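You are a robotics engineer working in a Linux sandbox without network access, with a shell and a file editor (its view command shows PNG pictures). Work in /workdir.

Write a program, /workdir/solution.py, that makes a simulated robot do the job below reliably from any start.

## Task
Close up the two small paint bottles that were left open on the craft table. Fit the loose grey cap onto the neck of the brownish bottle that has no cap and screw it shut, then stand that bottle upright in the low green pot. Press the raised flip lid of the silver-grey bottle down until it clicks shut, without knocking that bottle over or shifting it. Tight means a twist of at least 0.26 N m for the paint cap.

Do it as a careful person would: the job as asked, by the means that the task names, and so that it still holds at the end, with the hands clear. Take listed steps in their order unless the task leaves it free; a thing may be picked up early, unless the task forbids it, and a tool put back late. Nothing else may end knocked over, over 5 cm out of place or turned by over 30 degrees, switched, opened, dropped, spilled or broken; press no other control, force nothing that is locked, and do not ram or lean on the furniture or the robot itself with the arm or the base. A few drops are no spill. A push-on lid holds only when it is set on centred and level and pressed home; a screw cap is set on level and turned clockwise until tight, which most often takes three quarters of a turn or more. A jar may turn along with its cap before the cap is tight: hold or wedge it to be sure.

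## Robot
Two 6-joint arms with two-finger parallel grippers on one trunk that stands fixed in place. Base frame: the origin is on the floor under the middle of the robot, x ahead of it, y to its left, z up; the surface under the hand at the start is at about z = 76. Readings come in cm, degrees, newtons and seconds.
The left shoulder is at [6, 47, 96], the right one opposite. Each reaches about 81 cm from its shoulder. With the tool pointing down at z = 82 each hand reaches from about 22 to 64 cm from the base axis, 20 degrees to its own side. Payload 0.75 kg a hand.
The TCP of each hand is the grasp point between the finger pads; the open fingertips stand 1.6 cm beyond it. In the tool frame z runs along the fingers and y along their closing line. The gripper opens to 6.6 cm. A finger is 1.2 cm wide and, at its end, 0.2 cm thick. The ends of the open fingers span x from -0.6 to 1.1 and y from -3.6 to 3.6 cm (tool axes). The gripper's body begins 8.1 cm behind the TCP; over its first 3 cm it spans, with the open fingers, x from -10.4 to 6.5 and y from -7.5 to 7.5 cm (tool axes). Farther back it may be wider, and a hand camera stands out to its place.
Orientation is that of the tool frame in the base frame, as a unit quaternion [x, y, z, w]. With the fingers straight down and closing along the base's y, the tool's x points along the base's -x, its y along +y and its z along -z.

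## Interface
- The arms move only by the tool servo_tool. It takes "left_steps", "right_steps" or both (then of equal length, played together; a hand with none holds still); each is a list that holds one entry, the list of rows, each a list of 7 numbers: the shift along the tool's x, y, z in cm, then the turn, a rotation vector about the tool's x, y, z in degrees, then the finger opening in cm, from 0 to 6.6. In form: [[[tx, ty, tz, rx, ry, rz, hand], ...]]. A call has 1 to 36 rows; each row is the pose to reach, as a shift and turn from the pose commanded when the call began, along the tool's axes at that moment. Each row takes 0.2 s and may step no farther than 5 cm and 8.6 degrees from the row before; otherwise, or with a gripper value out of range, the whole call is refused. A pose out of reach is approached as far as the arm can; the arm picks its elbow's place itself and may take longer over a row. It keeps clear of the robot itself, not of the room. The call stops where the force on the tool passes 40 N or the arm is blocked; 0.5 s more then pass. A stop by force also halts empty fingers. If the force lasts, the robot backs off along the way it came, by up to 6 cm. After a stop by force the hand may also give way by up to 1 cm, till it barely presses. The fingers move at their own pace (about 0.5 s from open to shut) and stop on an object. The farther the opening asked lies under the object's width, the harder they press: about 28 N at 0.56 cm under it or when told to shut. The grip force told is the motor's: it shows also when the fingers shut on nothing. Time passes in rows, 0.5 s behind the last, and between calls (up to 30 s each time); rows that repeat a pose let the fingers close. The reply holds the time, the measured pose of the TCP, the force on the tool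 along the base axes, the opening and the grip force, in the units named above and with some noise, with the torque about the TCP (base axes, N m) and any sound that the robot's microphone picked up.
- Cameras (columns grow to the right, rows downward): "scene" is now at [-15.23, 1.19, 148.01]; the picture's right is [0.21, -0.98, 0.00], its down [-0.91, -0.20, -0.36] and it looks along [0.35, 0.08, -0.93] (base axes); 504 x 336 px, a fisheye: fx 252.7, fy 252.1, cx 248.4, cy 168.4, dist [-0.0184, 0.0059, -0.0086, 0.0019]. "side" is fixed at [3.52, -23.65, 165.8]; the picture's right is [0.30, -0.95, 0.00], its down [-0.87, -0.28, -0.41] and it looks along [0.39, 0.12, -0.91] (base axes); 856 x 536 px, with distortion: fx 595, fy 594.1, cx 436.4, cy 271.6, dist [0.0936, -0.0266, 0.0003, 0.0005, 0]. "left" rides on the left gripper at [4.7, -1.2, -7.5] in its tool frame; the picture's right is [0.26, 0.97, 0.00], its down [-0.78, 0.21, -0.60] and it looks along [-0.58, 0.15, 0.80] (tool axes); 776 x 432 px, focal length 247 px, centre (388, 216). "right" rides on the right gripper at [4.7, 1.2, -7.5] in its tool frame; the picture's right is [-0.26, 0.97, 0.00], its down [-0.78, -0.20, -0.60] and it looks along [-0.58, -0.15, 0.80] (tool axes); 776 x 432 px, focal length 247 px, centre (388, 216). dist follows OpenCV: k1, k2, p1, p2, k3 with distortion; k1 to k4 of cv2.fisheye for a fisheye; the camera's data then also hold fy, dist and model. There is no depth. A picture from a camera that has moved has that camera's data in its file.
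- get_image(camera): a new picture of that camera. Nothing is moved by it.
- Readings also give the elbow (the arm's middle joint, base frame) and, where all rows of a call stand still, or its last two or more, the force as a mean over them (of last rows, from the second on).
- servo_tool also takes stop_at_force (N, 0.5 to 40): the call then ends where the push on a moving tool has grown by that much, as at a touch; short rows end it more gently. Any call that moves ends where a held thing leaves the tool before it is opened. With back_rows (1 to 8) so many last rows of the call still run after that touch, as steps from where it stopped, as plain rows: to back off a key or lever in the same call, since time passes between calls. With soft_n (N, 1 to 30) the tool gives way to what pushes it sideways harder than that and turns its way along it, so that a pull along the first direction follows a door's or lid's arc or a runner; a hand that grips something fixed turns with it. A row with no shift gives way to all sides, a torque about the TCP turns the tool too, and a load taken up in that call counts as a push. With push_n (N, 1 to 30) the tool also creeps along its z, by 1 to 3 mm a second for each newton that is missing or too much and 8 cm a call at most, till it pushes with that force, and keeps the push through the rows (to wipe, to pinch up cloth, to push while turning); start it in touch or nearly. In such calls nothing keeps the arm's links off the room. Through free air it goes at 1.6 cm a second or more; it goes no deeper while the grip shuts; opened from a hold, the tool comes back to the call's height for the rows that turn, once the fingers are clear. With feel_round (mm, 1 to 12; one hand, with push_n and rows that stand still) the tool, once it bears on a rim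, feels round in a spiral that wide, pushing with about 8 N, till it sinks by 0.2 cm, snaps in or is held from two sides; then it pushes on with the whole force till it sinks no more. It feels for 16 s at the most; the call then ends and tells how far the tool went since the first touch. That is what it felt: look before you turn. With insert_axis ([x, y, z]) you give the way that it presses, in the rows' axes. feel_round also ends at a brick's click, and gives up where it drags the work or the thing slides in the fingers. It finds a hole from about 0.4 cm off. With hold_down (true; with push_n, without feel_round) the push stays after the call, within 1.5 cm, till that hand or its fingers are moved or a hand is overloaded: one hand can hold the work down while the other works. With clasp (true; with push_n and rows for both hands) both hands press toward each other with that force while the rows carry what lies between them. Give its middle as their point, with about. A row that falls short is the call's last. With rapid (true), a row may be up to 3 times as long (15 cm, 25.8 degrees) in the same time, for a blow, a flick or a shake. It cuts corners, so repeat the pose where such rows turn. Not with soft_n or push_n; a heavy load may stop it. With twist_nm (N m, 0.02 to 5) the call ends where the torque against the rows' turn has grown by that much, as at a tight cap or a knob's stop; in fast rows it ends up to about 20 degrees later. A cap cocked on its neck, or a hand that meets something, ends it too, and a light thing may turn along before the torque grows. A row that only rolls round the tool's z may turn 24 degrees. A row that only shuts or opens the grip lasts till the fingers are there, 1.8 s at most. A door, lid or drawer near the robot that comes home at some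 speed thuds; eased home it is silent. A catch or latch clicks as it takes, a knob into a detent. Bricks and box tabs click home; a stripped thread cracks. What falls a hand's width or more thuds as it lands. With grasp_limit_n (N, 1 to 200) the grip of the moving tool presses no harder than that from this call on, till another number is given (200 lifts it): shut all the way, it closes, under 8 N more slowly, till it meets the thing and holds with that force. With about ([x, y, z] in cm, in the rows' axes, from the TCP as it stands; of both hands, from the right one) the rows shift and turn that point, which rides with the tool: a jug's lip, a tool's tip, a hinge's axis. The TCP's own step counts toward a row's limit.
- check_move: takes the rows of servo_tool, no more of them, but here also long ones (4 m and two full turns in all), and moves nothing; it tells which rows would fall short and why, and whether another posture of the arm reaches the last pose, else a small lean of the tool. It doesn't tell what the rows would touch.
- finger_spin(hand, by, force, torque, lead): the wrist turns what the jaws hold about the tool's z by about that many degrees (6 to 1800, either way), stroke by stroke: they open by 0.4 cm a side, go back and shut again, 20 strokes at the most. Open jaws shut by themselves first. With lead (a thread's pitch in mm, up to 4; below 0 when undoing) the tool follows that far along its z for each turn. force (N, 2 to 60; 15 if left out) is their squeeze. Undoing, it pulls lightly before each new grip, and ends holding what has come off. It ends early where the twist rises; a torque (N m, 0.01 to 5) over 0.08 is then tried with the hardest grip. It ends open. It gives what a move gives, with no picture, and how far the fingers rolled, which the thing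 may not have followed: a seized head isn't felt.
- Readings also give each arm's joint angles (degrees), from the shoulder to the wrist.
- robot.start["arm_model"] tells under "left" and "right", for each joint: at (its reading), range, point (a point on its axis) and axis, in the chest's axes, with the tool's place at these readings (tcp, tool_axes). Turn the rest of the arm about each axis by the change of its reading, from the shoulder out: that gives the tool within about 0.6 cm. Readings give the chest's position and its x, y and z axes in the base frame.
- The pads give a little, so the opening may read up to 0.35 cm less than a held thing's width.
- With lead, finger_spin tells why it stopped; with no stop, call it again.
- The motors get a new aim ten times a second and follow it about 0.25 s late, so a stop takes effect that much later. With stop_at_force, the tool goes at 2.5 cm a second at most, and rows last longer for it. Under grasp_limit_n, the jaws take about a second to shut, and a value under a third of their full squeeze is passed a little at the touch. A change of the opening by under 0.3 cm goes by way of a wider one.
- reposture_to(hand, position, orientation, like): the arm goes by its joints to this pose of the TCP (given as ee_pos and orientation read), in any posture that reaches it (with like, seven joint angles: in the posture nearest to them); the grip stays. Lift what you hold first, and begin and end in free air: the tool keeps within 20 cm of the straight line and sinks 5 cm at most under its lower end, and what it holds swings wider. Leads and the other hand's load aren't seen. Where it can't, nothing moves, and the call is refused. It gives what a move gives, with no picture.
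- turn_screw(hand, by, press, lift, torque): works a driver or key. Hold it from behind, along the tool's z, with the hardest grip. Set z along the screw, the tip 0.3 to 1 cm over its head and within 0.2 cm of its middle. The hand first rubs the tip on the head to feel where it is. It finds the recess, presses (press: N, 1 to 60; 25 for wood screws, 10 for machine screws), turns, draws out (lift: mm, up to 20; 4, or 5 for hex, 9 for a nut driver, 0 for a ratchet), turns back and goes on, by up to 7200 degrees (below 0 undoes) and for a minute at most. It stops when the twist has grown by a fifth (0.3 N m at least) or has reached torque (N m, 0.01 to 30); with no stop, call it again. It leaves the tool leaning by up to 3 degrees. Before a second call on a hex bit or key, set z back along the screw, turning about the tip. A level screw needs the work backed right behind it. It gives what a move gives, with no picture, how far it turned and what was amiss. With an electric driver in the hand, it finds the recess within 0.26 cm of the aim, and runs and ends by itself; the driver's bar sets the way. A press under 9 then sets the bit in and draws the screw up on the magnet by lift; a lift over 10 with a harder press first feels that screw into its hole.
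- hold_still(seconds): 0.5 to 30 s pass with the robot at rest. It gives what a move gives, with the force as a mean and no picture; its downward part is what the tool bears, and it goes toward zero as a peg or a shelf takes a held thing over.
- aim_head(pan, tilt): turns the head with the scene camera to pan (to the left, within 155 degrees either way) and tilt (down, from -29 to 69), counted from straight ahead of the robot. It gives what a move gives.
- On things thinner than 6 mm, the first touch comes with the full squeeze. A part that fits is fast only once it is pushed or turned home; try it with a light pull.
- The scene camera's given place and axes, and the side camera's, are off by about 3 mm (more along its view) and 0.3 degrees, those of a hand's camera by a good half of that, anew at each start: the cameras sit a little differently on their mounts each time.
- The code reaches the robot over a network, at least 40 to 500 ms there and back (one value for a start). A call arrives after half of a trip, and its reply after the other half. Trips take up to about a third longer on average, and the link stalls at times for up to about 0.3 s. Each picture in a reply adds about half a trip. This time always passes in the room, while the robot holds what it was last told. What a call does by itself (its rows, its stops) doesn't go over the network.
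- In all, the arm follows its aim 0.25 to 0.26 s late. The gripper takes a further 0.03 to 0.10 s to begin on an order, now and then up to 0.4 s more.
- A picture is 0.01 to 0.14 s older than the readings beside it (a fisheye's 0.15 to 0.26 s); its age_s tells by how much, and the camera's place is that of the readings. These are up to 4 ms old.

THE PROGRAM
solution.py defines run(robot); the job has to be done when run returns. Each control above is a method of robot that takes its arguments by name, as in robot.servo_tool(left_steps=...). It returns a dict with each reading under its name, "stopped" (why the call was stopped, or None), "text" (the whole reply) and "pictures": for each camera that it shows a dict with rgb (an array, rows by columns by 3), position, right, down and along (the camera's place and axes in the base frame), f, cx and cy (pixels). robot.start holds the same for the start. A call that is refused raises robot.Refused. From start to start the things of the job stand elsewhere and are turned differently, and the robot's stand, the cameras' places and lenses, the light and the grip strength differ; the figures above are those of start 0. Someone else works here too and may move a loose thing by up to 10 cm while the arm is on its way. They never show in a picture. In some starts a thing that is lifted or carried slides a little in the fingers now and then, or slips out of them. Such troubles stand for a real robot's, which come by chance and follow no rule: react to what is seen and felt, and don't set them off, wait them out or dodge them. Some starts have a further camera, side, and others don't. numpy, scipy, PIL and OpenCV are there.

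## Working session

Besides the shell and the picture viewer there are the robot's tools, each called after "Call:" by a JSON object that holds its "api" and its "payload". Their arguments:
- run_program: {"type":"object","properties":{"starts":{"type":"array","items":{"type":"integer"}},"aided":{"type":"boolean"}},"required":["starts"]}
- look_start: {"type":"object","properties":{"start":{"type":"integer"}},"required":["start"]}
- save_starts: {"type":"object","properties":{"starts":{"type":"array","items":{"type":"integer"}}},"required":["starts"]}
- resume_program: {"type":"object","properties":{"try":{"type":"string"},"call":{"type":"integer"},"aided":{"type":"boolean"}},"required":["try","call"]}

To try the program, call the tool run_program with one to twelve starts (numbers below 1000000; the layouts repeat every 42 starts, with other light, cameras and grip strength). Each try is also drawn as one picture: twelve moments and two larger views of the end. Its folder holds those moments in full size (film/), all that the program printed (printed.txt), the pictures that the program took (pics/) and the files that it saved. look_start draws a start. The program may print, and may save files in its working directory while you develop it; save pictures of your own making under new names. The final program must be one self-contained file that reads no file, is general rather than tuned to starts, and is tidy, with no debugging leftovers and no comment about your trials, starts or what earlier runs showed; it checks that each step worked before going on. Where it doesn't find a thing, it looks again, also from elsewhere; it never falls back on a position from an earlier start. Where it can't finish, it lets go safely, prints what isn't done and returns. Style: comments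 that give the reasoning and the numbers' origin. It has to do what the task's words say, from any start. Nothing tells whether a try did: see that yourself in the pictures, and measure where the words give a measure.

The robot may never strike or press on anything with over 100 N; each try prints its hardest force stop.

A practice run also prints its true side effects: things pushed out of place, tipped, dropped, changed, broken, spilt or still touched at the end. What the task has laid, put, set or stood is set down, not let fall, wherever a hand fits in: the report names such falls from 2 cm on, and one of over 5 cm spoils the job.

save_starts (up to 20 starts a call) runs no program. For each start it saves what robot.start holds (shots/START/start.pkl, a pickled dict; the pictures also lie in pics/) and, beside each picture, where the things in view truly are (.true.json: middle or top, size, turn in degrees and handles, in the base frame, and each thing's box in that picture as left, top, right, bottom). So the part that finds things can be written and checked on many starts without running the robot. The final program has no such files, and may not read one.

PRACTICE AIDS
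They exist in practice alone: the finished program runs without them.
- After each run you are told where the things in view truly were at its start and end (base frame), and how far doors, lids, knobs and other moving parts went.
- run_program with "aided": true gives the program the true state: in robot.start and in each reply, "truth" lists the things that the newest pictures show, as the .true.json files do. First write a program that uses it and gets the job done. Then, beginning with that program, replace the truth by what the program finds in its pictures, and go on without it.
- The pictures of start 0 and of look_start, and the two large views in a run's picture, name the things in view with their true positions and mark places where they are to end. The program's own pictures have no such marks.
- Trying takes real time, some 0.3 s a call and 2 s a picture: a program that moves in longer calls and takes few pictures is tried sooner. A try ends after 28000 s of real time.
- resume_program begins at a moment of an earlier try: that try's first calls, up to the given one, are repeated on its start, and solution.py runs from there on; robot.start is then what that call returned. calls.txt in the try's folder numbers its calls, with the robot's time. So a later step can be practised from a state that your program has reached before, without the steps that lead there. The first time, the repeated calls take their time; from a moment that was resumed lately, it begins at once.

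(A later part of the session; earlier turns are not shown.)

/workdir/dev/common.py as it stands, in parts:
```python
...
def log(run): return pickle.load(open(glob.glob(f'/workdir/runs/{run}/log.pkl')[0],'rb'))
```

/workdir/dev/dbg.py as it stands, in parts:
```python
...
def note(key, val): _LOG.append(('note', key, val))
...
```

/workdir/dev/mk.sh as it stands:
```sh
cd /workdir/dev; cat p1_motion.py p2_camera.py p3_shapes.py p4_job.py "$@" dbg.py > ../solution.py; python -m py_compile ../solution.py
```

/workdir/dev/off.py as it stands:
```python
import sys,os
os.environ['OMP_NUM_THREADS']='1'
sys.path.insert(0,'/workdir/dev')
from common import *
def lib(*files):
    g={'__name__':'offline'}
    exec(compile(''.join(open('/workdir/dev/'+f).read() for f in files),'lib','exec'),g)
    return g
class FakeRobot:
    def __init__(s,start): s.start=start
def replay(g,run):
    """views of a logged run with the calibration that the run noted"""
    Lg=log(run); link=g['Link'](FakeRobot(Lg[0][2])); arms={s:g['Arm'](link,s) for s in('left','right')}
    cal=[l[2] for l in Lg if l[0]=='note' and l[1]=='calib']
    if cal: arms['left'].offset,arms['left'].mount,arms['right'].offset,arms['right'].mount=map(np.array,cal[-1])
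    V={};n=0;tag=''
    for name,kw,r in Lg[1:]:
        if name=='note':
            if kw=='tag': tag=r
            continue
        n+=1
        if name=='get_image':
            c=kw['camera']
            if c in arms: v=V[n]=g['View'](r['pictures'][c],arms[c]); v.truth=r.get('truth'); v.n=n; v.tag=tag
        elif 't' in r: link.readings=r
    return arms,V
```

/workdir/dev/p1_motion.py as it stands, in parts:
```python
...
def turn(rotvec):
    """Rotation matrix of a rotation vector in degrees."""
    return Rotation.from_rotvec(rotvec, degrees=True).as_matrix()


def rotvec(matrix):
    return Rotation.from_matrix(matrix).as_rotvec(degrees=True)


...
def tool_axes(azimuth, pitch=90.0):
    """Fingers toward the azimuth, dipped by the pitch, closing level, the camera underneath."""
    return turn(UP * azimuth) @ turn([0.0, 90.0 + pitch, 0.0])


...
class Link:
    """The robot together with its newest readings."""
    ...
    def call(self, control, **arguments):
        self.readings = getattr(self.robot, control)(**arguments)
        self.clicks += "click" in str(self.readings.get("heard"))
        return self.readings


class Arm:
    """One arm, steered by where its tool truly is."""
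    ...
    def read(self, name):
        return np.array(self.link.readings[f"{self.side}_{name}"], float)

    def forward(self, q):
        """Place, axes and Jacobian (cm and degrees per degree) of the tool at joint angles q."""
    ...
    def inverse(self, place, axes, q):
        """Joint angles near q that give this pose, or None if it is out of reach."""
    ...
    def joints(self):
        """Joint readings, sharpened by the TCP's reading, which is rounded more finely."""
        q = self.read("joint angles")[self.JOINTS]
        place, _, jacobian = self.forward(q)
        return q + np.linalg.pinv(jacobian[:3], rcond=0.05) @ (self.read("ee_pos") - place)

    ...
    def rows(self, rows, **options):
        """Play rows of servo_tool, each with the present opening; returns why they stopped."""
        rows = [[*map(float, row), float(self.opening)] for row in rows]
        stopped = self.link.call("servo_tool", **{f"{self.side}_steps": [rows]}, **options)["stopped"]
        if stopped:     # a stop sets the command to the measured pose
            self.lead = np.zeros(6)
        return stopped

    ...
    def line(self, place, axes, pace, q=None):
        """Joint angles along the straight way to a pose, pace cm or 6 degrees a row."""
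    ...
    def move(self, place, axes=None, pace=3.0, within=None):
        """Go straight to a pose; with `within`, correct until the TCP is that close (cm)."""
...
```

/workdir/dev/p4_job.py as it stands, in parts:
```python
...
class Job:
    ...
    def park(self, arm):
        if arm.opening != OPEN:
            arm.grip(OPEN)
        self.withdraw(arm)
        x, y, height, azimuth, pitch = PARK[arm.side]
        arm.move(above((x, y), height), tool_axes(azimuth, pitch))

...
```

```bash
cd /workdir && sed -n '/>> set_cap_on/,/>> stand_in/p' runs/013_start0/dbg.txt | sed 's/ t [0-9.]* / /; s/stopped in row//; s/(right hand)//' | cut -c1-210 | head -90
```

```text
>> set_cap_on 
  #80 r p [46.95, -26.7, 88.67] q6 26.3 F [-0.9, -1.2, -9.1] Tz -0.02 g 2.63 27.9    cap=[[46.8,-27.1,87.5],-180.0,0]
  #81 r p [38.41, -3.95, 89.07] q6 72.8 F [-13.4, -19.9, -2.0] Tz 0.04 g 2.62 28.2    cap=[[38.5,-4.7,87.9],160.0,1]
  #82 pic right 
FIT cap 1 [38.28 -4.72 87.24] d [-0.02 -0.03  0.07] lean [0.14 1.13] score 0.89
FIT bottle's neck 1 [35.34 -3.94 76.35] d [-0.05 -0.37  0.21] score 0.75
  #83 r p [35.54, -3.27, 88.38] q6 75.5 F [14.4, 23.1, -1.1] Tz 0.05 g 2.6 27.9    cap=[[35.7,-4.0,87.2],160.0,0]
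  #84 r p [35.4, -3.15, 88.72] q6 76.2 F [9.9, 14.0, -3.0] Tz -0.02 g 2.6 28.1    cap=[[35.5,-3.9,87.5],160.0,0]
  #85 r p [35.43, -3.07, 88.43] q6 75.7 F [2.8, 4.6, 5.4] Tz -0.08 g 2.6 28.0    cap=[[35.6,-3.9,87.2],160.0,1]
  #86 r p [35.55, -3.32, 87.86] q6 75.1 F [3.2, 4.5, 6.2] Tz -0.04 g 2.6 28.2    brown=[[35.7,-4.0,80.7],-37.0,1] cap=[[35.7,-4.1,86.6],161.0,1]
  #87 r p [35.46, -3.3, 87.82] q6 75.4 F [-10.4, -17.8, -1.3] Tz 0.09 g 2.6 28.2    cap=[[35.6,-4.1,86.6],160.0,1]
  #88 r p [35.35, -3.1, 87.68] q6 76.4 F [12.4, 18.0, -2.6] Tz 0.03 g 2.6 27.3    cap=[[35.5,-3.9,86.5],160.0,1]
  #89 r p [35.4, -3.19, 87.86] q6 75.9 F [9.4, 15.3, -4.6] Tz 0.01 g 2.6 28.0    cap=[[35.5,-4.0,86.6],160.0,1]
  #90 r p [35.42, -3.27, 87.86] q6 75.5 F [3.9, 5.3, -7.1] Tz 0.04 g 2.6 28.4    cap=[[35.5,-4.0,86.7],160.0,0]
  #91 r p [35.53, -3.18, 88.16] q6 75.3 F [3.6, 6.3, -5.2] Tz -0.04 g 2.6 28.1    cap=[[35.7,-4.0,86.9],160.0,1]
  #92 r p [35.48, -3.14, 88.18] q6 75.4 F [-2.0, -2.5, 0.1] Tz 0.02 g 2.6 28.2    cap=[[35.6,-3.9,87.0],161.0,1]
  #93 r p [35.5, -2.62, 86.38] q6 76.6 F [10.9, 16.5, 6.3] Tz 0.02 g 2.62 28.5 {'push_n': 8, 'feel_round': 3}  10 : it sank and bears again, or is held from two sides; the commanded pose is now  {'the right too
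>> screw_cap  
  #94 r p [35.48, -2.68, 86.29] q6 163.9 F [1.6, 3.4, -0.2] Tz 0.08 g 2.6 28.6 {'twist_nm': 0.2}   brown=[[35.7,-3.5,80.7],-38.0,0] cap=[[35.7,-3.5,85.1],73.0,0]
  #95 r p [35.39, -2.73, 86.3] q6 164.2 F [-6.6, -12.5, -3.1] Tz 0.06 g 5.52 0.2    cap=[[35.8,-3.5,85.1],72.0,0]
  #96 r p [35.45, -2.63, 86.32] q6 63.6 F [4.0, 8.3, 1.2] Tz -0.06 g 5.52 0.1    cap=[[35.7,-3.5,85.1],72.0,0]
  #97 r p [35.43, -2.64, 86.25] q6 66.4 F [-2.1, -4.2, -2.8] Tz 0.04 g 5.52 0.0    
  #98 pic right 
FIT cap 1 [35.54 -3.42 84.51] d [ 0.11 -0.03 -0.04] score 0.72
  #99 r p [35.52, -2.65, 86.52] q6 66.1 F [-12.1, -17.8, -1.2] Tz -0.03 g 5.52 0.1    
  #100 r p [35.62, -2.72, 86.54] q6 65.9 F [-11.9, -17.4, -1.7] Tz -0.01 g 5.52 0.0    
  #101 r p [35.7, -2.58, 86.61] q6 65.5 F [-10.3, -15.5, -0.6] Tz -0.01 g 5.52 0.0    
  #102 r p [35.65, -2.67, 86.2] q6 65.5 F [10.9, 16.0, 0.9] Tz -0.02 g 5.52 0.1    
  #103 r p [35.58, -2.78, 86.24] q6 65.9 F [-2.0, -3.2, -8.1] Tz 0.06 g 5.52 0.2    
  #104 r p [35.57, -2.64, 86.39] q6 66.0 F [0.0, -2.5, -7.4] Tz 0.06 g 5.52 0.0    
  #105 r p [35.59, -2.62, 86.46] q6 66.0 F [-2.4, -4.6, -2.7] Tz 0.04 g 2.77 27.7    cap=[[35.8,-3.5,85.2],72.0,0]
  #106 r p [35.73, -2.64, 86.56] q6 163.8 F [6.7, 7.6, -0.5] Tz 0.01 g 2.76 27.9 {'twist_nm': 0.2}   brown=[[35.9,-3.5,80.9],-37.0,1] cap=[[35.9,-3.4,85.3],-26.0,1]
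  #107 r p [35.67, -2.57, 86.65] q6 163.8 F [-0.4, -0.8, -5.4] Tz 0.01 g 5.46 0.0    cap=[[35.9,-3.5,85.2],-26.0,1]
  #108 r p [35.64, -2.5, 86.74] q6 62.7 F [1.6, 1.9, -5.6] Tz 0.02 g 5.46 0.0    brown=[[35.8,-3.5,80.9],-37.0,1] cap=[[35.8,-3.5,85.2],-26.0,1]
  #109 r p [35.59, -2.45, 86.9] q6 65.7 F [-1.1, -1.9, -5.8] Tz 0.0 g 5.46 0.1    
  #110 pic right 
FIT cap 1 [35.53 -3.35 84.68] d [-0.01  0.07  0.17] score 0.75
  #111 r p [35.69, -2.52, 86.75] q6 66.2 F [0.3, 0.5, 3.5] Tz 0.04 g 5.46 0.0    brown=[[35.8,-3.5,80.8],-37.0,1]
  #112 r p [35.52, -2.62, 86.47] q6 65.7 F [1.0, 5.0, 4.6] Tz -0.02 g 5.46 0.1    
  #113 r p [35.59, -2.77, 86.41] q6 66.1 F [-2.5, -4.5, 1.2] Tz -0.05 g 5.46 0.0    
  #114 r p [35.64, -2.53, 86.42] q6 65.8 F [4.6, 7.6, -3.0] Tz 0.01 g 5.46 0.0    cap=[[35.8,-3.5,85.1],-26.0,1]
  #115 r p [35.6, -2.57, 86.41] q6 65.9 F [11.4, 16.7, -4.4] Tz 0.02 g 5.46 0.0    
  #116 r p [35.52, -2.7, 86.51] q6 65.8 F [8.6, 14.0, -6.2] Tz 0.02 g 5.46 0.1    brown=[[35.7,-3.5,80.8],-38.0,1]
  #117 r p [35.62, -2.68, 86.58] q6 65.9 F [3.8, 4.3, -5.6] Tz -0.01 g 5.46 0.1    
  #118 r p [35.67, -2.44, 86.77] q6 65.9 F [6.3, 10.7, -4.3] Tz -0.01 g 5.46 0.1    cap=[[35.7,-3.5,85.1],-26.0,1]
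  #119 r p [35.66, -2.45, 86.82] q6 65.9 F [5.3, 5.8, 0.2] Tz 0.03 g 2.67 28.1    brown=[[35.8,-3.5,80.8],-37.0,3] cap=[[35.8,-3.3,85.1],-26.0,3]
  #120 r p [35.78, -2.58, 86.92] q6 163.2 F [1.2, 0.1, -0.6] Tz 0.04 g 2.67 27.8 {'twist_nm': 0.2}   brown=[[35.8,-3.4,80.9],-37.0,3] cap=[[36.0,-3.3,85.2],-124.0,3]
  #121 r p [35.63, -2.39, 86.96] q6 163.7 F [2.4, 3.6, -4.0] Tz -0.01 g 5.47 0.0    brown=[[35.8,-3.5,80.9],-38.0,3]
  #122 r p [35.57, -2.35, 87.09] q6 62.7 F [-0.8, -2.5, -5.9] Tz -0.02 g 5.47 0.0    cap=[[35.9,-3.3,85.1],-124.0,3]
  #123 r p [35.61, -2.33, 87.14] q6 65.6 F [0.0, 0.0, -5.2] Tz 0.04 g 5.47 0.0    brown=[[35.8,-3.5,80.9],-38.0,2] cap=[[35.9,-3.3,85.1],-124.0,2]
  #124 pic right 
FIT cap 1 [35.76 -3.27 84.49] d [ 0.23  0.08 -0.18] score 0.67
  #125 r p [35.87, -2.56, 86.59] q6 66.0 F [-7.2, -11.3, 1.5] Tz -0.01 g 5.47 0.1    cap=[[35.9,-3.4,85.1],-124.0,2]
  #126 r p [35.75, -2.61, 86.19] q6 65.7 F [-12.9, -19.3, -0.9] Tz 0.01 g 5.47 0.1    brown=[[35.7,-3.5,80.8],-38.0,2]
  #127 r p [35.92, -2.48, 86.65] q6 65.7 F [-10.5, -17.5, -2.4] Tz 0.04 g 5.47 0.0    
  #128 r p [35.83, -2.44, 86.3] q6 65.7 F [10.6, 16.4, 1.1] Tz -0.03 g 5.47 0.0    
  #129 r p [35.8, -2.53, 86.26] q6 65.7 F [5.4, 7.5, -2.9] Tz 0.01 g 5.47 0.0    
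  #130 r p [35.76, -2.61, 86.34] q6 65.7 F [-0.5, -1.1, -5.1] Tz -0.03 g 5.47 0.0    
  #131 r p [35.82, -2.51, 86.38] q6 65.7 F [0.4, 1.9, -4.3] Tz -0.01 g 5.47 0.0    cap=[[35.9,-3.4,85.0],-124.0,2]
  #132 r p [35.86, -2.5, 86.42] q6 65.6 F [-2.7, -3.3, 0.0] Tz 0.0 g 2.69 28.2    brown=[[35.8,-3.4,80.8],-38.0,3] cap=[[35.9,-3.3,85.1],-124.0,3]
  #133 r p [35.83, -2.46, 86.48] q6 132.6 F [-7.1, -9.7, 0.5] Tz -0.24 g 2.69 27.9 {'twist_nm': 0.2}  15 : the torque grew by the amount asked; the commanded pose is now the measured on  brown=[[35.9,-3.1,80.9]
  #134 r p [35.79, -2.5, 86.5] q6 133.3 F [-7.2, -13.1, -0.3] Tz 0.34 g 2.69 28.4    brown=[[35.8,-3.2,80.9],-44.0,2]
  #135 r p [35.77, -2.47, 86.49] q6 136.6 F [-0.5, -2.1, 0.1] Tz 0.28 g 2.69 28.4    brown=[[35.8,-3.2,80.9],-45.0,2] cap=[[36.0,-3.1,85.1],165.0,2]
  #136 r p [35.77, -2.36, 86.49] q6 139.7 F [-6.4, -9.7, -0.2] Tz 0.25 g 2.69 27.6    brown=[[35.8,-3.0,80.9],-48.0,2] cap=[[36.0,-3.0,85.1],162.0,2]
  #137 r p [35.7, -2.33, 86.5] q6 142.6 F [-6.1, -7.6, 0.5] Tz 0.3 g 2.69 27.2    brown=[[35.8,-3.0,80.9],-51.0,2] cap=[[35.9,-3.0,85.1],160.0,2]
  #138 r p [35.66, -2.28, 86.51] q6 145.6 F [-5.7, -8.6, 0.2] Tz 0.33 g 2.69 28.0    brown=[[35.7,-2.9,80.9],-54.0,2] cap=[[35.9,-2.9,85.1],157.0,2]
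  #139 r p [35.63, -2.23, 86.5] q6 148.3 F [-0.3, 0.9, -0.1] Tz 0.38 g 2.69 27.6    brown=[[35.7,-2.9,80.9],-56.0,2] cap=[[35.9,-2.9,85.1],154.0,2]
  #140 r p [35.62, -2.23, 86.5] q6 150.9 F [-2.1, -1.6, -0.4] Tz 0.46 g 2.69 28.0    cap=[[35.8,-2.9,85.1],151.0,2]
  #141 r p [35.72, -2.31, 86.51] q6 152.5 F [-0.4, -0.7, 0.2] Tz 0.02 g 5.49 0.1    brown=[[35.7,-2.8,80.9],-56.0,2] cap=[[35.9,-2.9,85.1],152.0,2]
  #142 pic right 
>> park right
  #143 r p [35.72, -2.32, 86.5] q6 152.6 F [2.3, 4.3, -0.1] Tz 0.03 g 6.59 0.0    cap=[[35.8,-2.9,85.1],152.0,2]
  #144 r p [35.84, -2.67, 92.59] q6 152.7 F [-1.5, -1.9, -8.3] Tz 0.09 g 6.59 0.1    cap=[[35.8,-2.8,85.1],152.0,2]
  #145 r p [32.87, -35.88, 98.43] q6 20.2 F [10.8, 6.9, 1.2] Tz -0.05 g 6.59 0.0    cap=[[35.9,-2.8,85.1],152.0,2]
  #146 r p [32.94, -38.03, 98.05] q6 10.1 F [13.1, 6.3, 1.9] Tz -0.06 g 6.59 0.0    cap=[[35.8,-2.8,85.1],152.0,2]
>> park left
  #147 l p [37.74, -1.95, 81.67] q6 -1.5 F [-0.3, -0.9, 0.3] Tz -0.02 g 6.59 0.1    brown=[[35.5,-2.8,80.7],-55.0,0] cap=[[35.5,-2.8,84.9],153.0,0]
  #148 l p [35.23, 2.15, 83.03] q6 -1.6 F [6.3, -9.3, -12.2] Tz 0.05 g 6.59 0.0    
  #149 l p [32.99, 5.63, 86.23] q6 -1.6 F [5.5, -10.5, -11.1] Tz 0.09 g 6.59 0.0    
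  #150 l p [31.77, 5.24, 94.52] q6 -2.5 F [0.0, -0.1, -10.0] Tz 0.02 g 6.59 0.0    
  #151 l p [29.96, 26.05, 100.14] q6 -1.3 F [6.6, -7.9, -1.6] Tz 0.04 g 6.59 0.0    
>> stand_in_pot
```

```bash
cd /workdir && sed -n '/>> shut_lid/,$p' runs/013_start1/dbg.txt | sed 's/ t [0-9.]* / /; s/stopped in row//; s/(right hand)//' | cut -c1-190 | head -52
```

```text
>> shut_lid
>> hold silver bottle
  #159 l p [40.64, 10.54, 94.53] q6 2.7 F [-8.6, 10.1, 0.5] Tz -0.05 g 6.6 0.1    
  #160 pic left 
FIT silver bottle 1 [46.5   4.09 76.11] d [-0.07  0.1   0.11] score 0.65
  #161 l p [40.65, 10.22, 87.15] q6 3.2 F [1.7, -3.0, 5.7] Tz 0.12 g 6.6 0.1    
  #162 pic left 
FIT silver bottle 1 [46.66  3.94 75.9 ] d [ 0.16 -0.15 -0.2 ] score 0.57
  #163 l p [44.11, 6.94, 83.11] q6 2.5 F [-6.2, 7.5, 7.0] Tz -0.04 g 6.6 0.2    
  #164 pic left 
FIT silver bottle 1 [46.56  3.97 75.86] d [-0.1   0.03 -0.04] score 0.54
  #165 l p [46.46, 4.18, 82.23] q6 2.7 F [-7.6, 8.7, 7.2] Tz 0.1 g 6.6 0.1    
  #166 l p [46.47, 4.17, 82.21] q6 3.2 F [0.2, -0.2, -4.1] Tz 0.01 g 6.6 0.1    
  #167 l p [46.55, 4.19, 82.28] q6 2.6 F [7.0, -7.6, -11.4] Tz -0.03 g 6.6 0.0    
  #168 l p [46.46, 4.12, 82.29] q6 2.7 F [7.3, -8.9, -11.0] Tz 0.08 g 6.6 0.1    
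  #169 l p [46.5, 4.2, 82.48] q6 3.0 F [8.0, -8.0, -11.8] Tz -0.13 g 6.6 0.0    
  #170 l p [46.5, 4.17, 82.63] q6 3.2 F [5.4, -7.7, -3.7] Tz 0.09 g 3.24 22.9    lid=[[48.2,3.6,87.3],70.0] silver=[[47.0,4.0,80.7],-180.0,0]
  #171 r p [41.17, -2.67, 91.72] q6 -2.7 F [-7.9, -9.9, 2.5] Tz 0.0 g 6.6 0.1    silver=[[47.0,4.0,80.8],-180.0,0]
  #172 pic right 
FIT silver bottle 1 [46.89  4.4  75.84] d [ 0.33  0.42 -0.03] score 0.44
LID 342 74 0.52
  #173 r p [41.23, -2.52, 91.84] q6 -3.4 F [-5.9, -9.4, 2.1] Tz -0.06 g 0.0 17.5    lid=[[48.2,3.6,87.4],70.0]
  #174 r p [49.86, 3.4, 93.08] q6 -7.6 F [-17.3, -18.5, -2.6] Tz 0.01 g 0.0 16.9    lid=[[48.2,3.7,87.4],70.0] silver=[[47.0,4.0,80.9],-180.0,0]
  #175 r p [50.07, 3.21, 93.12] q6 -7.7 F [3.7, 4.4, -4.5] Tz -0.05 g 0.0 16.9    
  #176 r p [50.2, 3.37, 89.75] q6 -8.3 F [2.6, 3.1, 4.3] Tz 0.01 g 0.0 16.5    lid=[[48.2,3.7,87.5],70.0]
  #177 r p [49.82, 3.15, 88.64] q6 -8.3 F [18.0, 20.1, -3.6] Tz 0.06 g 0.0 17.3    
  #178 r p [49.97, 3.25, 89.23] q6 -8.3 F [0.1, -0.9, -8.5] Tz -0.01 g 0.0 17.5    silver=[[47.1,4.0,81.0],-180.0,0]
  #179 r p [46.81, 4.2, 89.65] q6 -3.2 F [15.8, 21.1, -2.1] Tz 0.04 g 0.0 16.9    lid=[[47.4,3.9,87.0],29.1]
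  #180 r p [46.68, 4.36, 89.91] q6 -3.0 F [-11.7, -17.3, -0.1] Tz 0.0 g 0.0 17.1    lid=[[47.3,4.0,87.0],26.1]
  #181 r p [46.69, 4.4, 89.53] q6 -3.0 F [-10.2, -13.1, 1.3] Tz -0.01 g 0.0 17.1    lid=[[47.3,4.0,86.9],22.7]
  #182 r p [46.15, 4.55, 88.88] q6 -2.3 F [8.1, 8.9, 2.9] Tz -0.02 g 0.0 17.8   {'heard': 'click'} lid=[[47.0,4.1,86.4],-0.0] silver=[[47.1,4.0,81.1],-180.0,0]
  #183 r p [45.94, 4.39, 91.0] q6 -2.0 F [0.6, 0.2, -8.4] Tz 0.04 g 0.0 17.4    
  #184 r p [42.55, -0.95, 94.54] q6 -4.4 F [11.7, 16.3, -1.1] Tz -0.04 g 0.0 17.3    lid=[[47.1,4.1,86.5],-0.0]
  #185 r p [42.55, -1.01, 94.57] q6 -4.4 F [11.8, 15.7, -1.2] Tz 0.02 g 6.55 0.0    
  #186 pic right 
FIT silver bottle 1 [46.99  4.39 75.95] d [ 0.1  -0.01  0.12] score 0.35
!! shut_lid the silver bottle does not show where it should be
Traceback (most recent call last):
  File "solution.py", line 942, in run
    try: _run(_Spy(robot))
         ~~~~^^^^^^^^^^^^^
  File "solution.py", line 872, in run
    job.shut_lid()
    ~~~~~~~~~~~~^^
  File "solution.py", line 934, in g
    try: return f(s, *a, **k)
                ~^^^^^^^^^^^^
  File "solution.py", line 860, in shut_lid
    view = self.sight(right, SILVER)
  File "solution.py", line 618, in sight
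    self.at[thing] = self.refit(view, thing, self.at[thing])[0]
                     ~~~~~~~~~~^^^^^^^^^^^^^^^^^^^^^^^^^^^^^
```

```bash
cd /workdir && cat > dev/sysid.py <<'E'
import sys,time; sys.path.insert(0,'/workdir/dev')
from off import *
g=lib('p1_motion.py'); globals().update({k:v for k,v in g.items() if k[0]!='_'})
def trace(run,side):
    Lg=log(run);link=Link(FakeRobot(Lg[0][2]));arm=Arm(link,side)
    P,Ax,_=arm.forward(arm.joints());n=0;out=[]
    for name,kw,r in Lg[1:]:
        if name=='note': continue
        n+=1
        if 't' not in r: continue
        link.readings=r;q=arm.joints();p,a,Jm=arm.forward(q);own=side+'_steps' in kw
        if own:
            row=np.array(kw[side+'_steps'][0][-1]);P,Ax=P+Ax@row[:3],Ax@turn(row[3:6])
            if r['stopped']: P,Ax=p,a
        qc=arm.inverse(P,Ax,q)
        if qc is None: continue
        tau=-(np.degrees(Jm[:3]).T@arm.read('ft_force')/100+Jm[3:].T@arm.read('wrist_torque'))
        out.append((n,r['t'],q,qc-q,tau,own,bool(r['stopped'])))
    return out
if __name__=='__main__':
    T=trace(sys.argv[1],sys.argv[2]);a,b=int(sys.argv[3]),int(sys.argv[4])
    for n,t,q,e,tau,own,st in T:
        if a<=n<=b: print(n,t,'*' if own else ' ',' | '.join(f'{q[j]:6.2f} {e[j]:5.2f} {tau[j]:5.2f}' for j in range(5)),'STOP' if st else '')
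E
python dev/sysid.py 013_start0 right 80 132; python dev/sysid.py 013_start1 left 163 186
```

```text
80 147.3 *  27.92  0.02  0.33 |  24.55 -1.67 -3.90 |  89.46 -0.25 -2.61 |  -3.89  0.22 -0.07 |  64.89  0.03  0.05 
81 150.7 *  54.70 -0.08  0.64 |  40.35  0.09 -2.37 |  61.26 -0.04 -6.45 |  -4.60  0.68 -0.10 |  76.94 -0.25 -4.43 
83 152.5 *  57.39  0.02 -0.58 |  38.14 -2.08  1.12 |  66.56  0.32  6.80 |  -3.91  0.89  0.13 |  73.80 -0.22  5.06 
84 153.5 *  57.59 -0.07  0.24 |  37.75 -1.94 -0.66 |  66.60 -0.33  3.47 |  -3.90  0.91  0.14 |  73.83  0.18  3.08 
85 154.7 *  57.56 -0.21 -0.04 |  37.86  0.38  2.92 |  66.97  0.33  2.75 |  -3.78  0.80 -0.05 |  73.04 -0.10  0.77 
86 155.7 *  57.38 -0.08  0.11 |  38.20  0.47  3.36 |  67.49 -0.04  3.02 |  -4.01  0.72  0.05 |  72.59  0.27  0.78 
87 156.7 *  57.40  0.13  0.61 |  38.67  0.10 -2.01 |  66.69 -0.14 -5.76 |  -3.80  0.83  0.17 |  73.60 -0.16 -3.76 
88 157.6 *  57.72 -0.11  0.13 |  38.67 -2.20  0.21 |  66.99  0.51  5.12 |  -4.09  0.83  0.16 |  72.90 -0.31  4.12 
89 158.6 *  57.62 -0.36 -0.39 |  38.39 -2.29 -0.76 |  67.14  0.48  3.87 |  -4.09  1.24 -0.02 |  72.94 -0.08  3.77 
90 159.6 *  57.35 -0.22  0.11 |  38.36 -2.36 -2.83 |  67.17  0.17  0.13 |  -3.52  0.88  0.10 |  73.05 -0.16  1.66 
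91 160.6 *  57.41 -0.01 -0.24 |  38.09 -2.17 -2.47 |  67.09 -0.05  0.18 |  -3.80  0.59 -0.18 |  72.89 -0.29  1.12 
92 161.6 *  57.57 -0.06 -0.16 |  38.08 -0.34  0.12 |  67.08  0.16 -0.54 |  -4.07  0.78 -0.15 |  72.90 -0.01 -0.32 
93 172.8 *  58.00  0.00 -0.05 |  40.39  0.00  4.63 |  66.48  0.00  6.88 |  -4.50  0.00  0.22 |  71.49  0.00  3.36 STOP
94 177.3 *  57.93  0.07 -0.37 |  40.11  0.27  0.21 |  67.16 -0.67  0.98 |  -4.39 -0.15  0.12 |  70.76  0.66  0.71 
95 178.9 *  57.99  0.01  0.69 |  40.13  0.25 -2.64 |  67.11 -0.61 -4.59 |  -4.40 -0.13  0.03 |  71.09  0.33 -2.46 
96 181.1 *  57.99  0.00 -0.61 |  40.13  0.26  1.14 |  67.07 -0.59  2.60 |  -4.40 -0.10 -0.11 |  70.86  0.63  1.45 
97 182.7 *  58.00 -0.01  0.26 |  40.12  0.26 -1.57 |  67.22 -0.74 -1.80 |  -4.40 -0.11  0.05 |  70.71  0.79 -0.58 
99 184.0 *  57.81 -0.23 -0.08 |  40.14  1.02 -2.39 |  66.63 -1.37 -6.21 |  -4.10  0.20 -0.17 |  71.42  1.15 -4.01 
100 185.0 *  57.58 -0.15 -0.10 |  40.14  1.32 -2.59 |  66.59 -1.69 -6.21 |  -3.81  0.12 -0.13 |  71.47  1.35 -3.91 
101 186.0 *  57.59  0.03  0.04 |  40.60  1.16 -1.80 |  65.60 -1.02 -5.17 |  -3.80 -0.16 -0.13 |  72.20  0.81 -3.45 
102 186.9 *  57.58  0.10  0.11 |  40.62 -0.29  1.97 |  66.38 -0.62  5.41 |  -3.81 -0.24  0.18 |  71.37  0.90  3.46 
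103 187.9 *  57.65  0.11  0.00 |  40.60 -1.04 -4.26 |  66.33 -1.25 -3.03 |  -3.98 -0.14 -0.02 |  71.83  0.97 -0.37 
104 188.9 *  57.74  0.02  0.68 |  40.58 -1.18 -4.03 |  66.08 -1.07 -2.65 |  -3.99  0.15  0.12 |  71.89  0.56 -0.34 
105 190.5 *  57.74  0.02  0.26 |  40.53 -1.13 -1.82 |  66.02 -1.02 -2.15 |  -4.02  0.19 -0.01 |  71.91  0.54 -0.93 
106 198.7 *  57.57  0.20  0.70 |  40.45 -1.05  0.11 |  65.99 -0.97  2.13 |  -3.91  0.05  0.20 |  71.77  0.61  1.43 
107 200.3 *  57.59  0.18  0.05 |  40.34 -0.94 -2.94 |  65.99 -0.98 -1.82 |  -3.71 -0.16  0.01 |  71.72  0.65 -0.19 
108 202.4 *  57.62  0.15  0.13 |  40.29 -0.89 -2.73 |  65.90 -0.90 -0.92 |  -3.59 -0.24  0.10 |  71.81  0.64  0.49 
109 204.0 *  57.73  0.04  0.07 |  40.24 -0.84 -2.96 |  65.68 -0.67 -1.99 |  -3.69 -0.14 -0.15 |  72.11  0.34 -0.13 
111 205.3 *  57.73 -0.12 -0.06 |  40.26  0.98  2.19 |  65.96 -0.17  1.47 |  -4.09 -0.13 -0.04 |  71.73  0.60  0.41 
112 206.4 *  57.73 -0.14 -1.01 |  40.42  1.25  2.66 |  66.21 -0.78  2.46 |  -3.79 -0.03 -0.17 |  71.80  1.01  0.73 
113 207.4 *  57.65 -0.08  0.28 |  40.66  1.05 -0.23 |  65.88 -0.94 -1.49 |  -3.98 -0.13 -0.03 |  72.40  0.62 -1.40 
114 208.4 *  57.66  0.08 -0.22 |  40.66 -0.83 -0.80 |  65.86 -0.64  1.60 |  -3.78 -0.03  0.07 |  71.78  0.65  1.71 
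115 209.4 *  57.76  0.02  0.10 |  40.65 -1.25 -0.04 |  65.91 -0.39  4.83 |  -4.01 -0.10  0.07 |  71.88  0.98  4.38 
116 210.3 *  57.69 -0.08 -0.34 |  40.50 -1.29 -1.38 |  65.98 -0.46  3.22 |  -3.80  0.02  0.03 |  72.28  0.72  3.61 
117 211.3 *  57.71  0.04  0.42 |  40.44 -1.27 -2.85 |  65.96 -1.02 -0.43 |  -4.10  0.03  0.01 |  72.14  0.39  0.71 
118 212.3 *  57.73 -0.03 -0.36 |  40.25 -0.99 -1.45 |  65.93 -1.03  1.95 |  -3.89  0.23  0.01 |  71.61  0.80  2.15 
119 213.9 *  57.67  0.03  0.61 |  40.19 -0.93  0.84 |  65.94 -1.04  2.27 |  -3.71  0.06  0.46 |  71.66  0.74  1.57 
120 218.9 *  57.62  0.09  0.46 |  40.10 -0.85 -0.16 |  65.91 -1.00  0.12 |  -4.09  0.41  0.44 |  71.81  0.52  0.23 
121 220.4 *  57.76 -0.06  0.01 |  40.09 -0.83 -2.12 |  65.86 -0.95 -0.34 |  -3.81  0.13  0.07 |  71.67  0.66  0.46 
122 222.6 *  57.73 -0.03  0.40 |  40.00 -0.74 -3.27 |  65.73 -0.84 -2.35 |  -3.49 -0.17  0.10 |  71.93  0.48 -0.44 
123 224.2 *  57.74 -0.04 -0.04 |  39.98 -0.72 -2.68 |  65.69 -0.79 -1.45 |  -3.59 -0.07 -0.15 |  71.90  0.50  0.06 
125 225.5 *  57.52 -0.09  0.19 |  40.59  1.47 -0.28 |  65.68 -1.11 -3.18 |  -3.99 -0.15 -0.16 |  71.79  0.99 -2.49 
126 226.5 *  57.53  0.05  0.01 |  41.10  1.35 -2.42 |  65.50 -1.31 -6.54 |  -3.79 -0.04 -0.08 |  72.09  0.99 -4.30 
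127 227.5 *  57.57  0.04  0.52 |  41.06  0.37 -2.84 |  64.68 -0.72 -6.08 |  -4.11 -0.01 -0.09 |  72.70  0.38 -3.73 
128 228.4 *  57.56 -0.09 -0.14 |  41.11 -0.34  2.18 |  65.28 -0.19  5.56 |  -3.82  0.12  0.11 |  71.87  0.40  3.60 
129 229.4 *  57.54 -0.08  0.16 |  41.04 -0.77 -0.33 |  65.49 -0.40  2.09 |  -3.82 -0.14  0.10 |  71.87  0.83  2.14 
130 230.4 *  57.56  0.00  0.14 |  41.05 -0.82 -3.05 |  65.31 -0.93 -2.04 |  -3.91 -0.11 -0.05 |  72.38  0.55 -0.47 
131 231.4 *  57.56 -0.11 -0.38 |  41.02 -0.84 -2.49 |  65.29 -0.93 -1.11 |  -3.91  0.11 -0.20 |  72.08  0.36 -0.01 
132 233.0 *  57.46 -0.01 -0.22 |  40.97 -0.80 -0.53 |  65.29 -0.94 -1.33 |  -3.71 -0.09  0.07 |  72.01  0.44 -0.98 
163 286.7 *  46.51 -0.14  0.33 |  42.43  1.29  2.98 | 116.23 -0.10 -0.50 |   0.30 -0.40 -0.09 | -59.79 -0.23  1.45 
165 288.6 *  46.53  0.07  0.37 |  46.69  1.08  2.98 | 107.06 -0.06 -0.76 |  -0.31 -0.22 -0.17 | -54.81 -0.17  1.39 
166 289.6 *  46.53  0.16  0.01 |  46.70 -0.60 -2.77 | 107.02  0.20 -1.66 |  -0.31  0.29 -0.00 | -54.70 -0.24 -1.19 
167 290.5 *  46.63  0.13 -0.12 |  46.70 -1.21 -5.68 | 106.96  0.64 -1.05 |   0.29 -0.01  0.05 | -54.80 -0.41 -2.31 
168 291.5 *  46.63 -0.02 -0.39 |  46.71 -1.42 -5.31 | 106.98  0.75 -0.60 |  -0.11 -0.10  0.04 | -54.90 -0.08 -2.22 
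169 292.5 *  46.63 -0.06  0.05 |  46.42 -1.33 -5.38 | 107.17  0.66 -0.48 |   0.19 -0.09  0.10 | -54.89  0.05 -1.94 
170 294.2 *  46.62 -0.05 -0.72 |  46.07 -0.98 -1.31 | 107.24  0.60  1.18 |   0.09  0.01  0.14 | -54.41 -0.44 -0.81 
171 297.6    46.59 -0.02 -0.38 |  45.98 -0.89 -0.64 | 107.36  0.48  0.92 |   0.10 -0.00  0.04 | -54.51 -0.34 -0.56 
173 299.8    46.58 -0.00 -0.63 |  45.92 -0.83 -0.28 | 107.38  0.45  1.03 |   0.11 -0.01  0.11 | -54.49 -0.35 -0.36 
174 301.8    46.57  0.00  0.06 |  45.91 -0.82 -0.01 | 107.35  0.49  1.18 |   0.11 -0.01 -0.08 | -54.49 -0.35 -0.29 
175 302.7    46.56  0.01 -0.33 |  45.90 -0.81 -0.21 | 107.34  0.49  0.77 |   0.11 -0.01  0.05 | -54.50 -0.35 -0.31 
176 304.3    46.56  0.01  0.24 |  45.85 -0.76 -3.25 | 107.36  0.48 -0.81 |   0.11 -0.01 -0.12 | -54.48 -0.37 -1.29 
177 305.3    46.55  0.02 -0.71 |  45.79 -0.70 -3.37 | 107.42  0.42 -0.95 |   0.11 -0.01  0.15 | -54.50 -0.34 -1.34 
178 306.2    46.54  0.03 -0.30 |  45.80 -0.71 -3.36 | 107.42  0.41 -1.01 |   0.12 -0.02  0.03 | -54.60 -0.24 -1.34 
179 308.8    46.54  0.04 -0.24 |  45.80 -0.71 -3.20 | 107.38  0.46 -0.94 |   0.09  0.02  0.03 | -54.60 -0.25 -1.24 
180 309.8    46.54  0.04 -0.41 |  45.77 -0.68 -3.46 | 107.39  0.45 -1.09 |   0.09  0.02  0.06 | -54.57 -0.28 -1.34 
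181 310.9    46.54  0.04 -0.00 |  45.75 -0.66 -3.82 | 107.41  0.44 -1.46 |   0.09  0.02 -0.01 | -54.58 -0.27 -1.42 
182 312.5    46.52  0.05 -0.39 |  45.69 -0.60 -3.15 | 107.46  0.38 -1.00 |   0.09  0.01  0.06 | -54.61 -0.24 -1.17 
183 313.9    46.49  0.08 -0.36 |  45.68 -0.59 -3.23 | 107.45  0.39 -1.23 |   0.00  0.10  0.07 | -54.61 -0.24 -1.21 
184 315.2    46.49  0.08  0.05 |  45.66 -0.57 -2.30 | 107.46  0.38 -0.57 |   0.00  0.10 -0.03 | -54.62 -0.23 -0.89 
185 317.0    46.52  0.05  0.01 |  45.66 -0.57 -2.56 | 107.41  0.43 -0.64 |  -0.01  0.11 -0.02 | -54.58 -0.27 -0.98 
```

```bash
cd /workdir && cat > dev/x6.py <<'E'
def run(robot):
    job = Job(robot); R = job.right; link = job.link
    job.park(job.left)
    R.move(np.array([35, -4, 92.]), tool_axes(-20))
    R.rows([[0, 0, .5 * k, 0, 0, 0] for k in range(1, 8)], stop_at_force=.5)
    qc = R.joints(); out = []
    def rec(j, d):
        out.append((j, d, link.readings['t'], qc.copy(), R.joints(), R.read('ft_force'), R.read('wrist_torque')))
    def hold(j, d):
        rec(j, d)
        for s in [.5] * 6 + [1] * 3 + [2] * 2:
            link.call('hold_still', seconds=s); rec(j, d)
    hold(-1, 0)
    for j in (1, 2, 4, 0, 3):
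        for d in ((3, -3, -.3, .3, 1, -1) if j in (1, 2) else (2, -2, .3)):
            p, a, _ = R.forward(qc); qc[j] += d; p2, a2, _ = R.forward(qc)
            R.rows([np.r_[a.T @ (p2 - p), rotvec(a.T @ a2)]]); hold(j, d)
    note('id', out)
E
sh dev/mk.sh x6.py
cat > /tmp/h.py <<'E'
import sys; sys.path.insert(0,'/workdir/dev')
from off import *
im=np.full((1000,1800,3),255,'u1')
for run,col in zip(sys.argv[1:],[(255,0,0),(0,0,255),(0,150,0)]):
    O=[l[2] for l in log(run) if l[0]=='note' and l[1]=='id'][0]
    t=np.array([o[2] for o in O]);t-=t[0];e=np.array([o[4]-o[3] for o in O]);x=t/t[-1]*1790
    for j in range(5):
        y0=100+200*j
        for k in(-1,-.5,0,.5,1): cv2.line(im,(0,int(y0+k*70)),(1800,int(y0+k*70)),(200,200,200) if k else (0,0,0))
        cv2.polylines(im,[np.c_[x,y0-70*e[:,j]].astype('int32')],False,col,1,cv2.LINE_AA)
    for i in range(0,len(O),12): cv2.putText(im,f'q{O[i][0]+1}:{O[i][1]}',(int(x[i]),12),0,.4,(0,0,0));cv2.line(im,(int(x[i]),15),(int(x[i]),1000),(225,225,225))
cv2.imwrite('/tmp/m.png',im)
E
```

```text
(no output)
```

Call:
{"api": "run_program", "payload": {"starts": [0,1], "aided": true}}

```text
start 0: the program ran to its end; ended at 384 s after 266 calls; force stops 0; side effects: none; picture: runs/014_start0/film.png
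truly, at the start (base frame, cm): stone taupe paint bottle middle [43.7, -17.0, 80.7], turned -36.0 degrees; water pot top [34.3, -37.6, 76.4], turned -153.0 degrees; silver bottle flip lid middle [48.2, -1.4, 87.2], turned to 70.0 degrees (shut 0.0, open 150.0); paint cap middle [47.0, -1.0, 84.9], turned 180.0 degrees; silver paint bottle middle [47.0, -1.0, 80.7], turned 180.0 degrees; water pot middle [34.3, -37.6, 79.2], turned -153.0 degrees; stone taupe bottle flip lid middle [47.0, -27.0, 78.0], turned to -0.0 degrees (shut 0.0, open 150.0); paint cap middle [47.0, -27.0, 76.8], turned 180.0 degrees; flat paintbrush middle [57.8, -19.7, 77.2], turned 0.0 degrees; red paint dish middle [45.0, -63.0, 77.3], turned 180.0 degrees; blank canvas middle [63.0, -56.0, 76.8], turned -92.0 degrees; clay heart middle [64.4, -11.6, 77.4], turned 180.0 degrees; tea biscuit middle [67.5, 18.8, 79.2], turned 177.0 degrees; tea biscuit middle [68.2, 17.2, 79.0], turned 177.0 degrees; grape middle [69.1, 14.1, 78.5], turned 180.0 degrees; grape middle [70.4, 13.3, 79.9], turned 180.0 degrees
truly, at the end (base frame, cm): stone taupe paint bottle middle [43.7, -17.0, 80.7], turned -36.0 degrees; water pot top [34.3, -37.6, 76.4], turned -153.0 degrees; silver bottle flip lid middle [48.2, -1.4, 87.2], turned to 70.0 degrees (shut 0.0, open 150.0); paint cap middle [47.0, -1.0, 84.9], turned 180.0 degrees; silver paint bottle middle [47.0, -1.0, 80.7], turned 180.0 degrees; stone taupe bottle flip lid middle [47.0, -27.0, 78.0], turned to -0.0 degrees (shut 0.0, open 150.0); paint cap middle [47.0, -27.0, 76.8], turned 180.0 degrees; flat paintbrush middle [57.8, -19.7, 77.2], turned 0.0 degrees; clay heart middle [64.4, -11.6, 77.4], turned 180.0 degrees; water pot middle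 [34.3, -37.6, 79.2], turned -153.0 degrees; grape middle [69.1, 14.1, 78.5], turned 180.0 degrees; clay flower middle [69.9, -21.9, 78.9], turned 180.0 degrees; grape middle [70.4, 13.3, 79.9], turned 180.0 degrees; grape middle [71.7, 11.6, 80.7], turned 180.0 degrees; tea biscuit middle [68.2, 17.2, 79.0], turned 177.0 degrees; tea biscuit middle [67.5, 18.8, 79.2], turned 177.0 degrees
truly, parts that move: silver bottle flip lid turns from 0 (shut) to 150 (open) degrees: 70 at the start, 70 to 70 on the way, 70 at the end; stone taupe bottle flip lid turns from 0 (shut) to 150 (open) degrees: -0 at the start, -0 to -0 on the way, -0 at the end

start 1: the program ran to its end; ended at 377 s after 266 calls; force stops 0; side effects: none; picture: runs/014_start1/film.png
truly, at the start (base frame, cm): stone taupe paint bottle middle [45.9, -9.6, 80.7], turned 84.0 degrees; water pot top [44.8, -35.5, 76.4], turned 134.0 degrees; silver bottle flip lid middle [48.2, 3.6, 87.2], turned to 70.0 degrees (shut 0.0, open 150.0); paint cap middle [47.0, 4.0, 84.9], turned 180.0 degrees; silver paint bottle middle [47.0, 4.0, 80.7], turned 180.0 degrees; water pot middle [44.8, -35.5, 79.2], turned 134.0 degrees; stone taupe bottle flip lid middle [47.0, -22.0, 78.0], turned to -0.0 degrees (shut 0.0, open 150.0); paint cap middle [47.0, -22.0, 76.8], turned 180.0 degrees; flat paintbrush middle [57.8, -14.7, 77.2], turned 0.0 degrees
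truly, at the end (base frame, cm): stone taupe paint bottle middle [45.9, -9.6, 80.7], turned 84.0 degrees; water pot top [44.8, -35.5, 76.4], turned 134.0 degrees; silver bottle flip lid middle [48.2, 3.6, 87.2], turned to 70.0 degrees (shut 0.0, open 150.0); paint cap middle [47.0, 4.0, 84.9], turned 180.0 degrees; silver paint bottle middle [47.0, 4.0, 80.7], turned 180.0 degrees; stone taupe bottle flip lid middle [47.0, -22.0, 78.0], turned to -0.0 degrees (shut 0.0, open 150.0); paint cap middle [47.0, -22.0, 76.8], turned 180.0 degrees; flat paintbrush middle [57.8, -14.7, 77.2], turned 0.0 degrees; clay heart middle [64.4, -6.6, 77.4], turned 180.0 degrees; water pot middle [44.8, -35.5, 79.2], turned 134.0 degrees; clay flower middle [69.9, -16.9, 78.9], turned 180.0 degrees; tea biscuit middle [67.5, 23.8, 79.2], turned 177.0 degrees; grape middle [69.1, 19.1, 78.5], turned 180.0 degrees; raw sienna paint bottle middle [76.5, -7.8, 78.9], turned -4.0 degrees; grape middle [70.4, 18.3, 79.9], turned 180.0 degrees; grape middle [71.7, 16.6, 80.7], turned 180.0 degrees
truly, parts that move: silver bottle flip lid turns from 0 (shut) to 150 (open) degrees: 70 at the start, 70 to 70 on the way, 70 at the end; stone taupe bottle flip lid turns from 0 (shut) to 150 (open) degrees: -0 at the start, -0 to -0 on the way, -0 at the end
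```

```bash
cd /workdir && grep -m1 stop_at runs/014_start0/dbg.txt | cut -c1-250; python /tmp/h.py 014_start0 014_start1
```

```text
  #3 r t 6.8 p [35.07, -4.13, 91.78] q6 76.0 F [-4.1, -6.1, -1.7] Tz -0.01 g 6.59 0.2 {'stop_at_force': 0.5} stopped in row 2 (right hand): the force on the tool changed by as much as was asked; the commanded pose now l  
```

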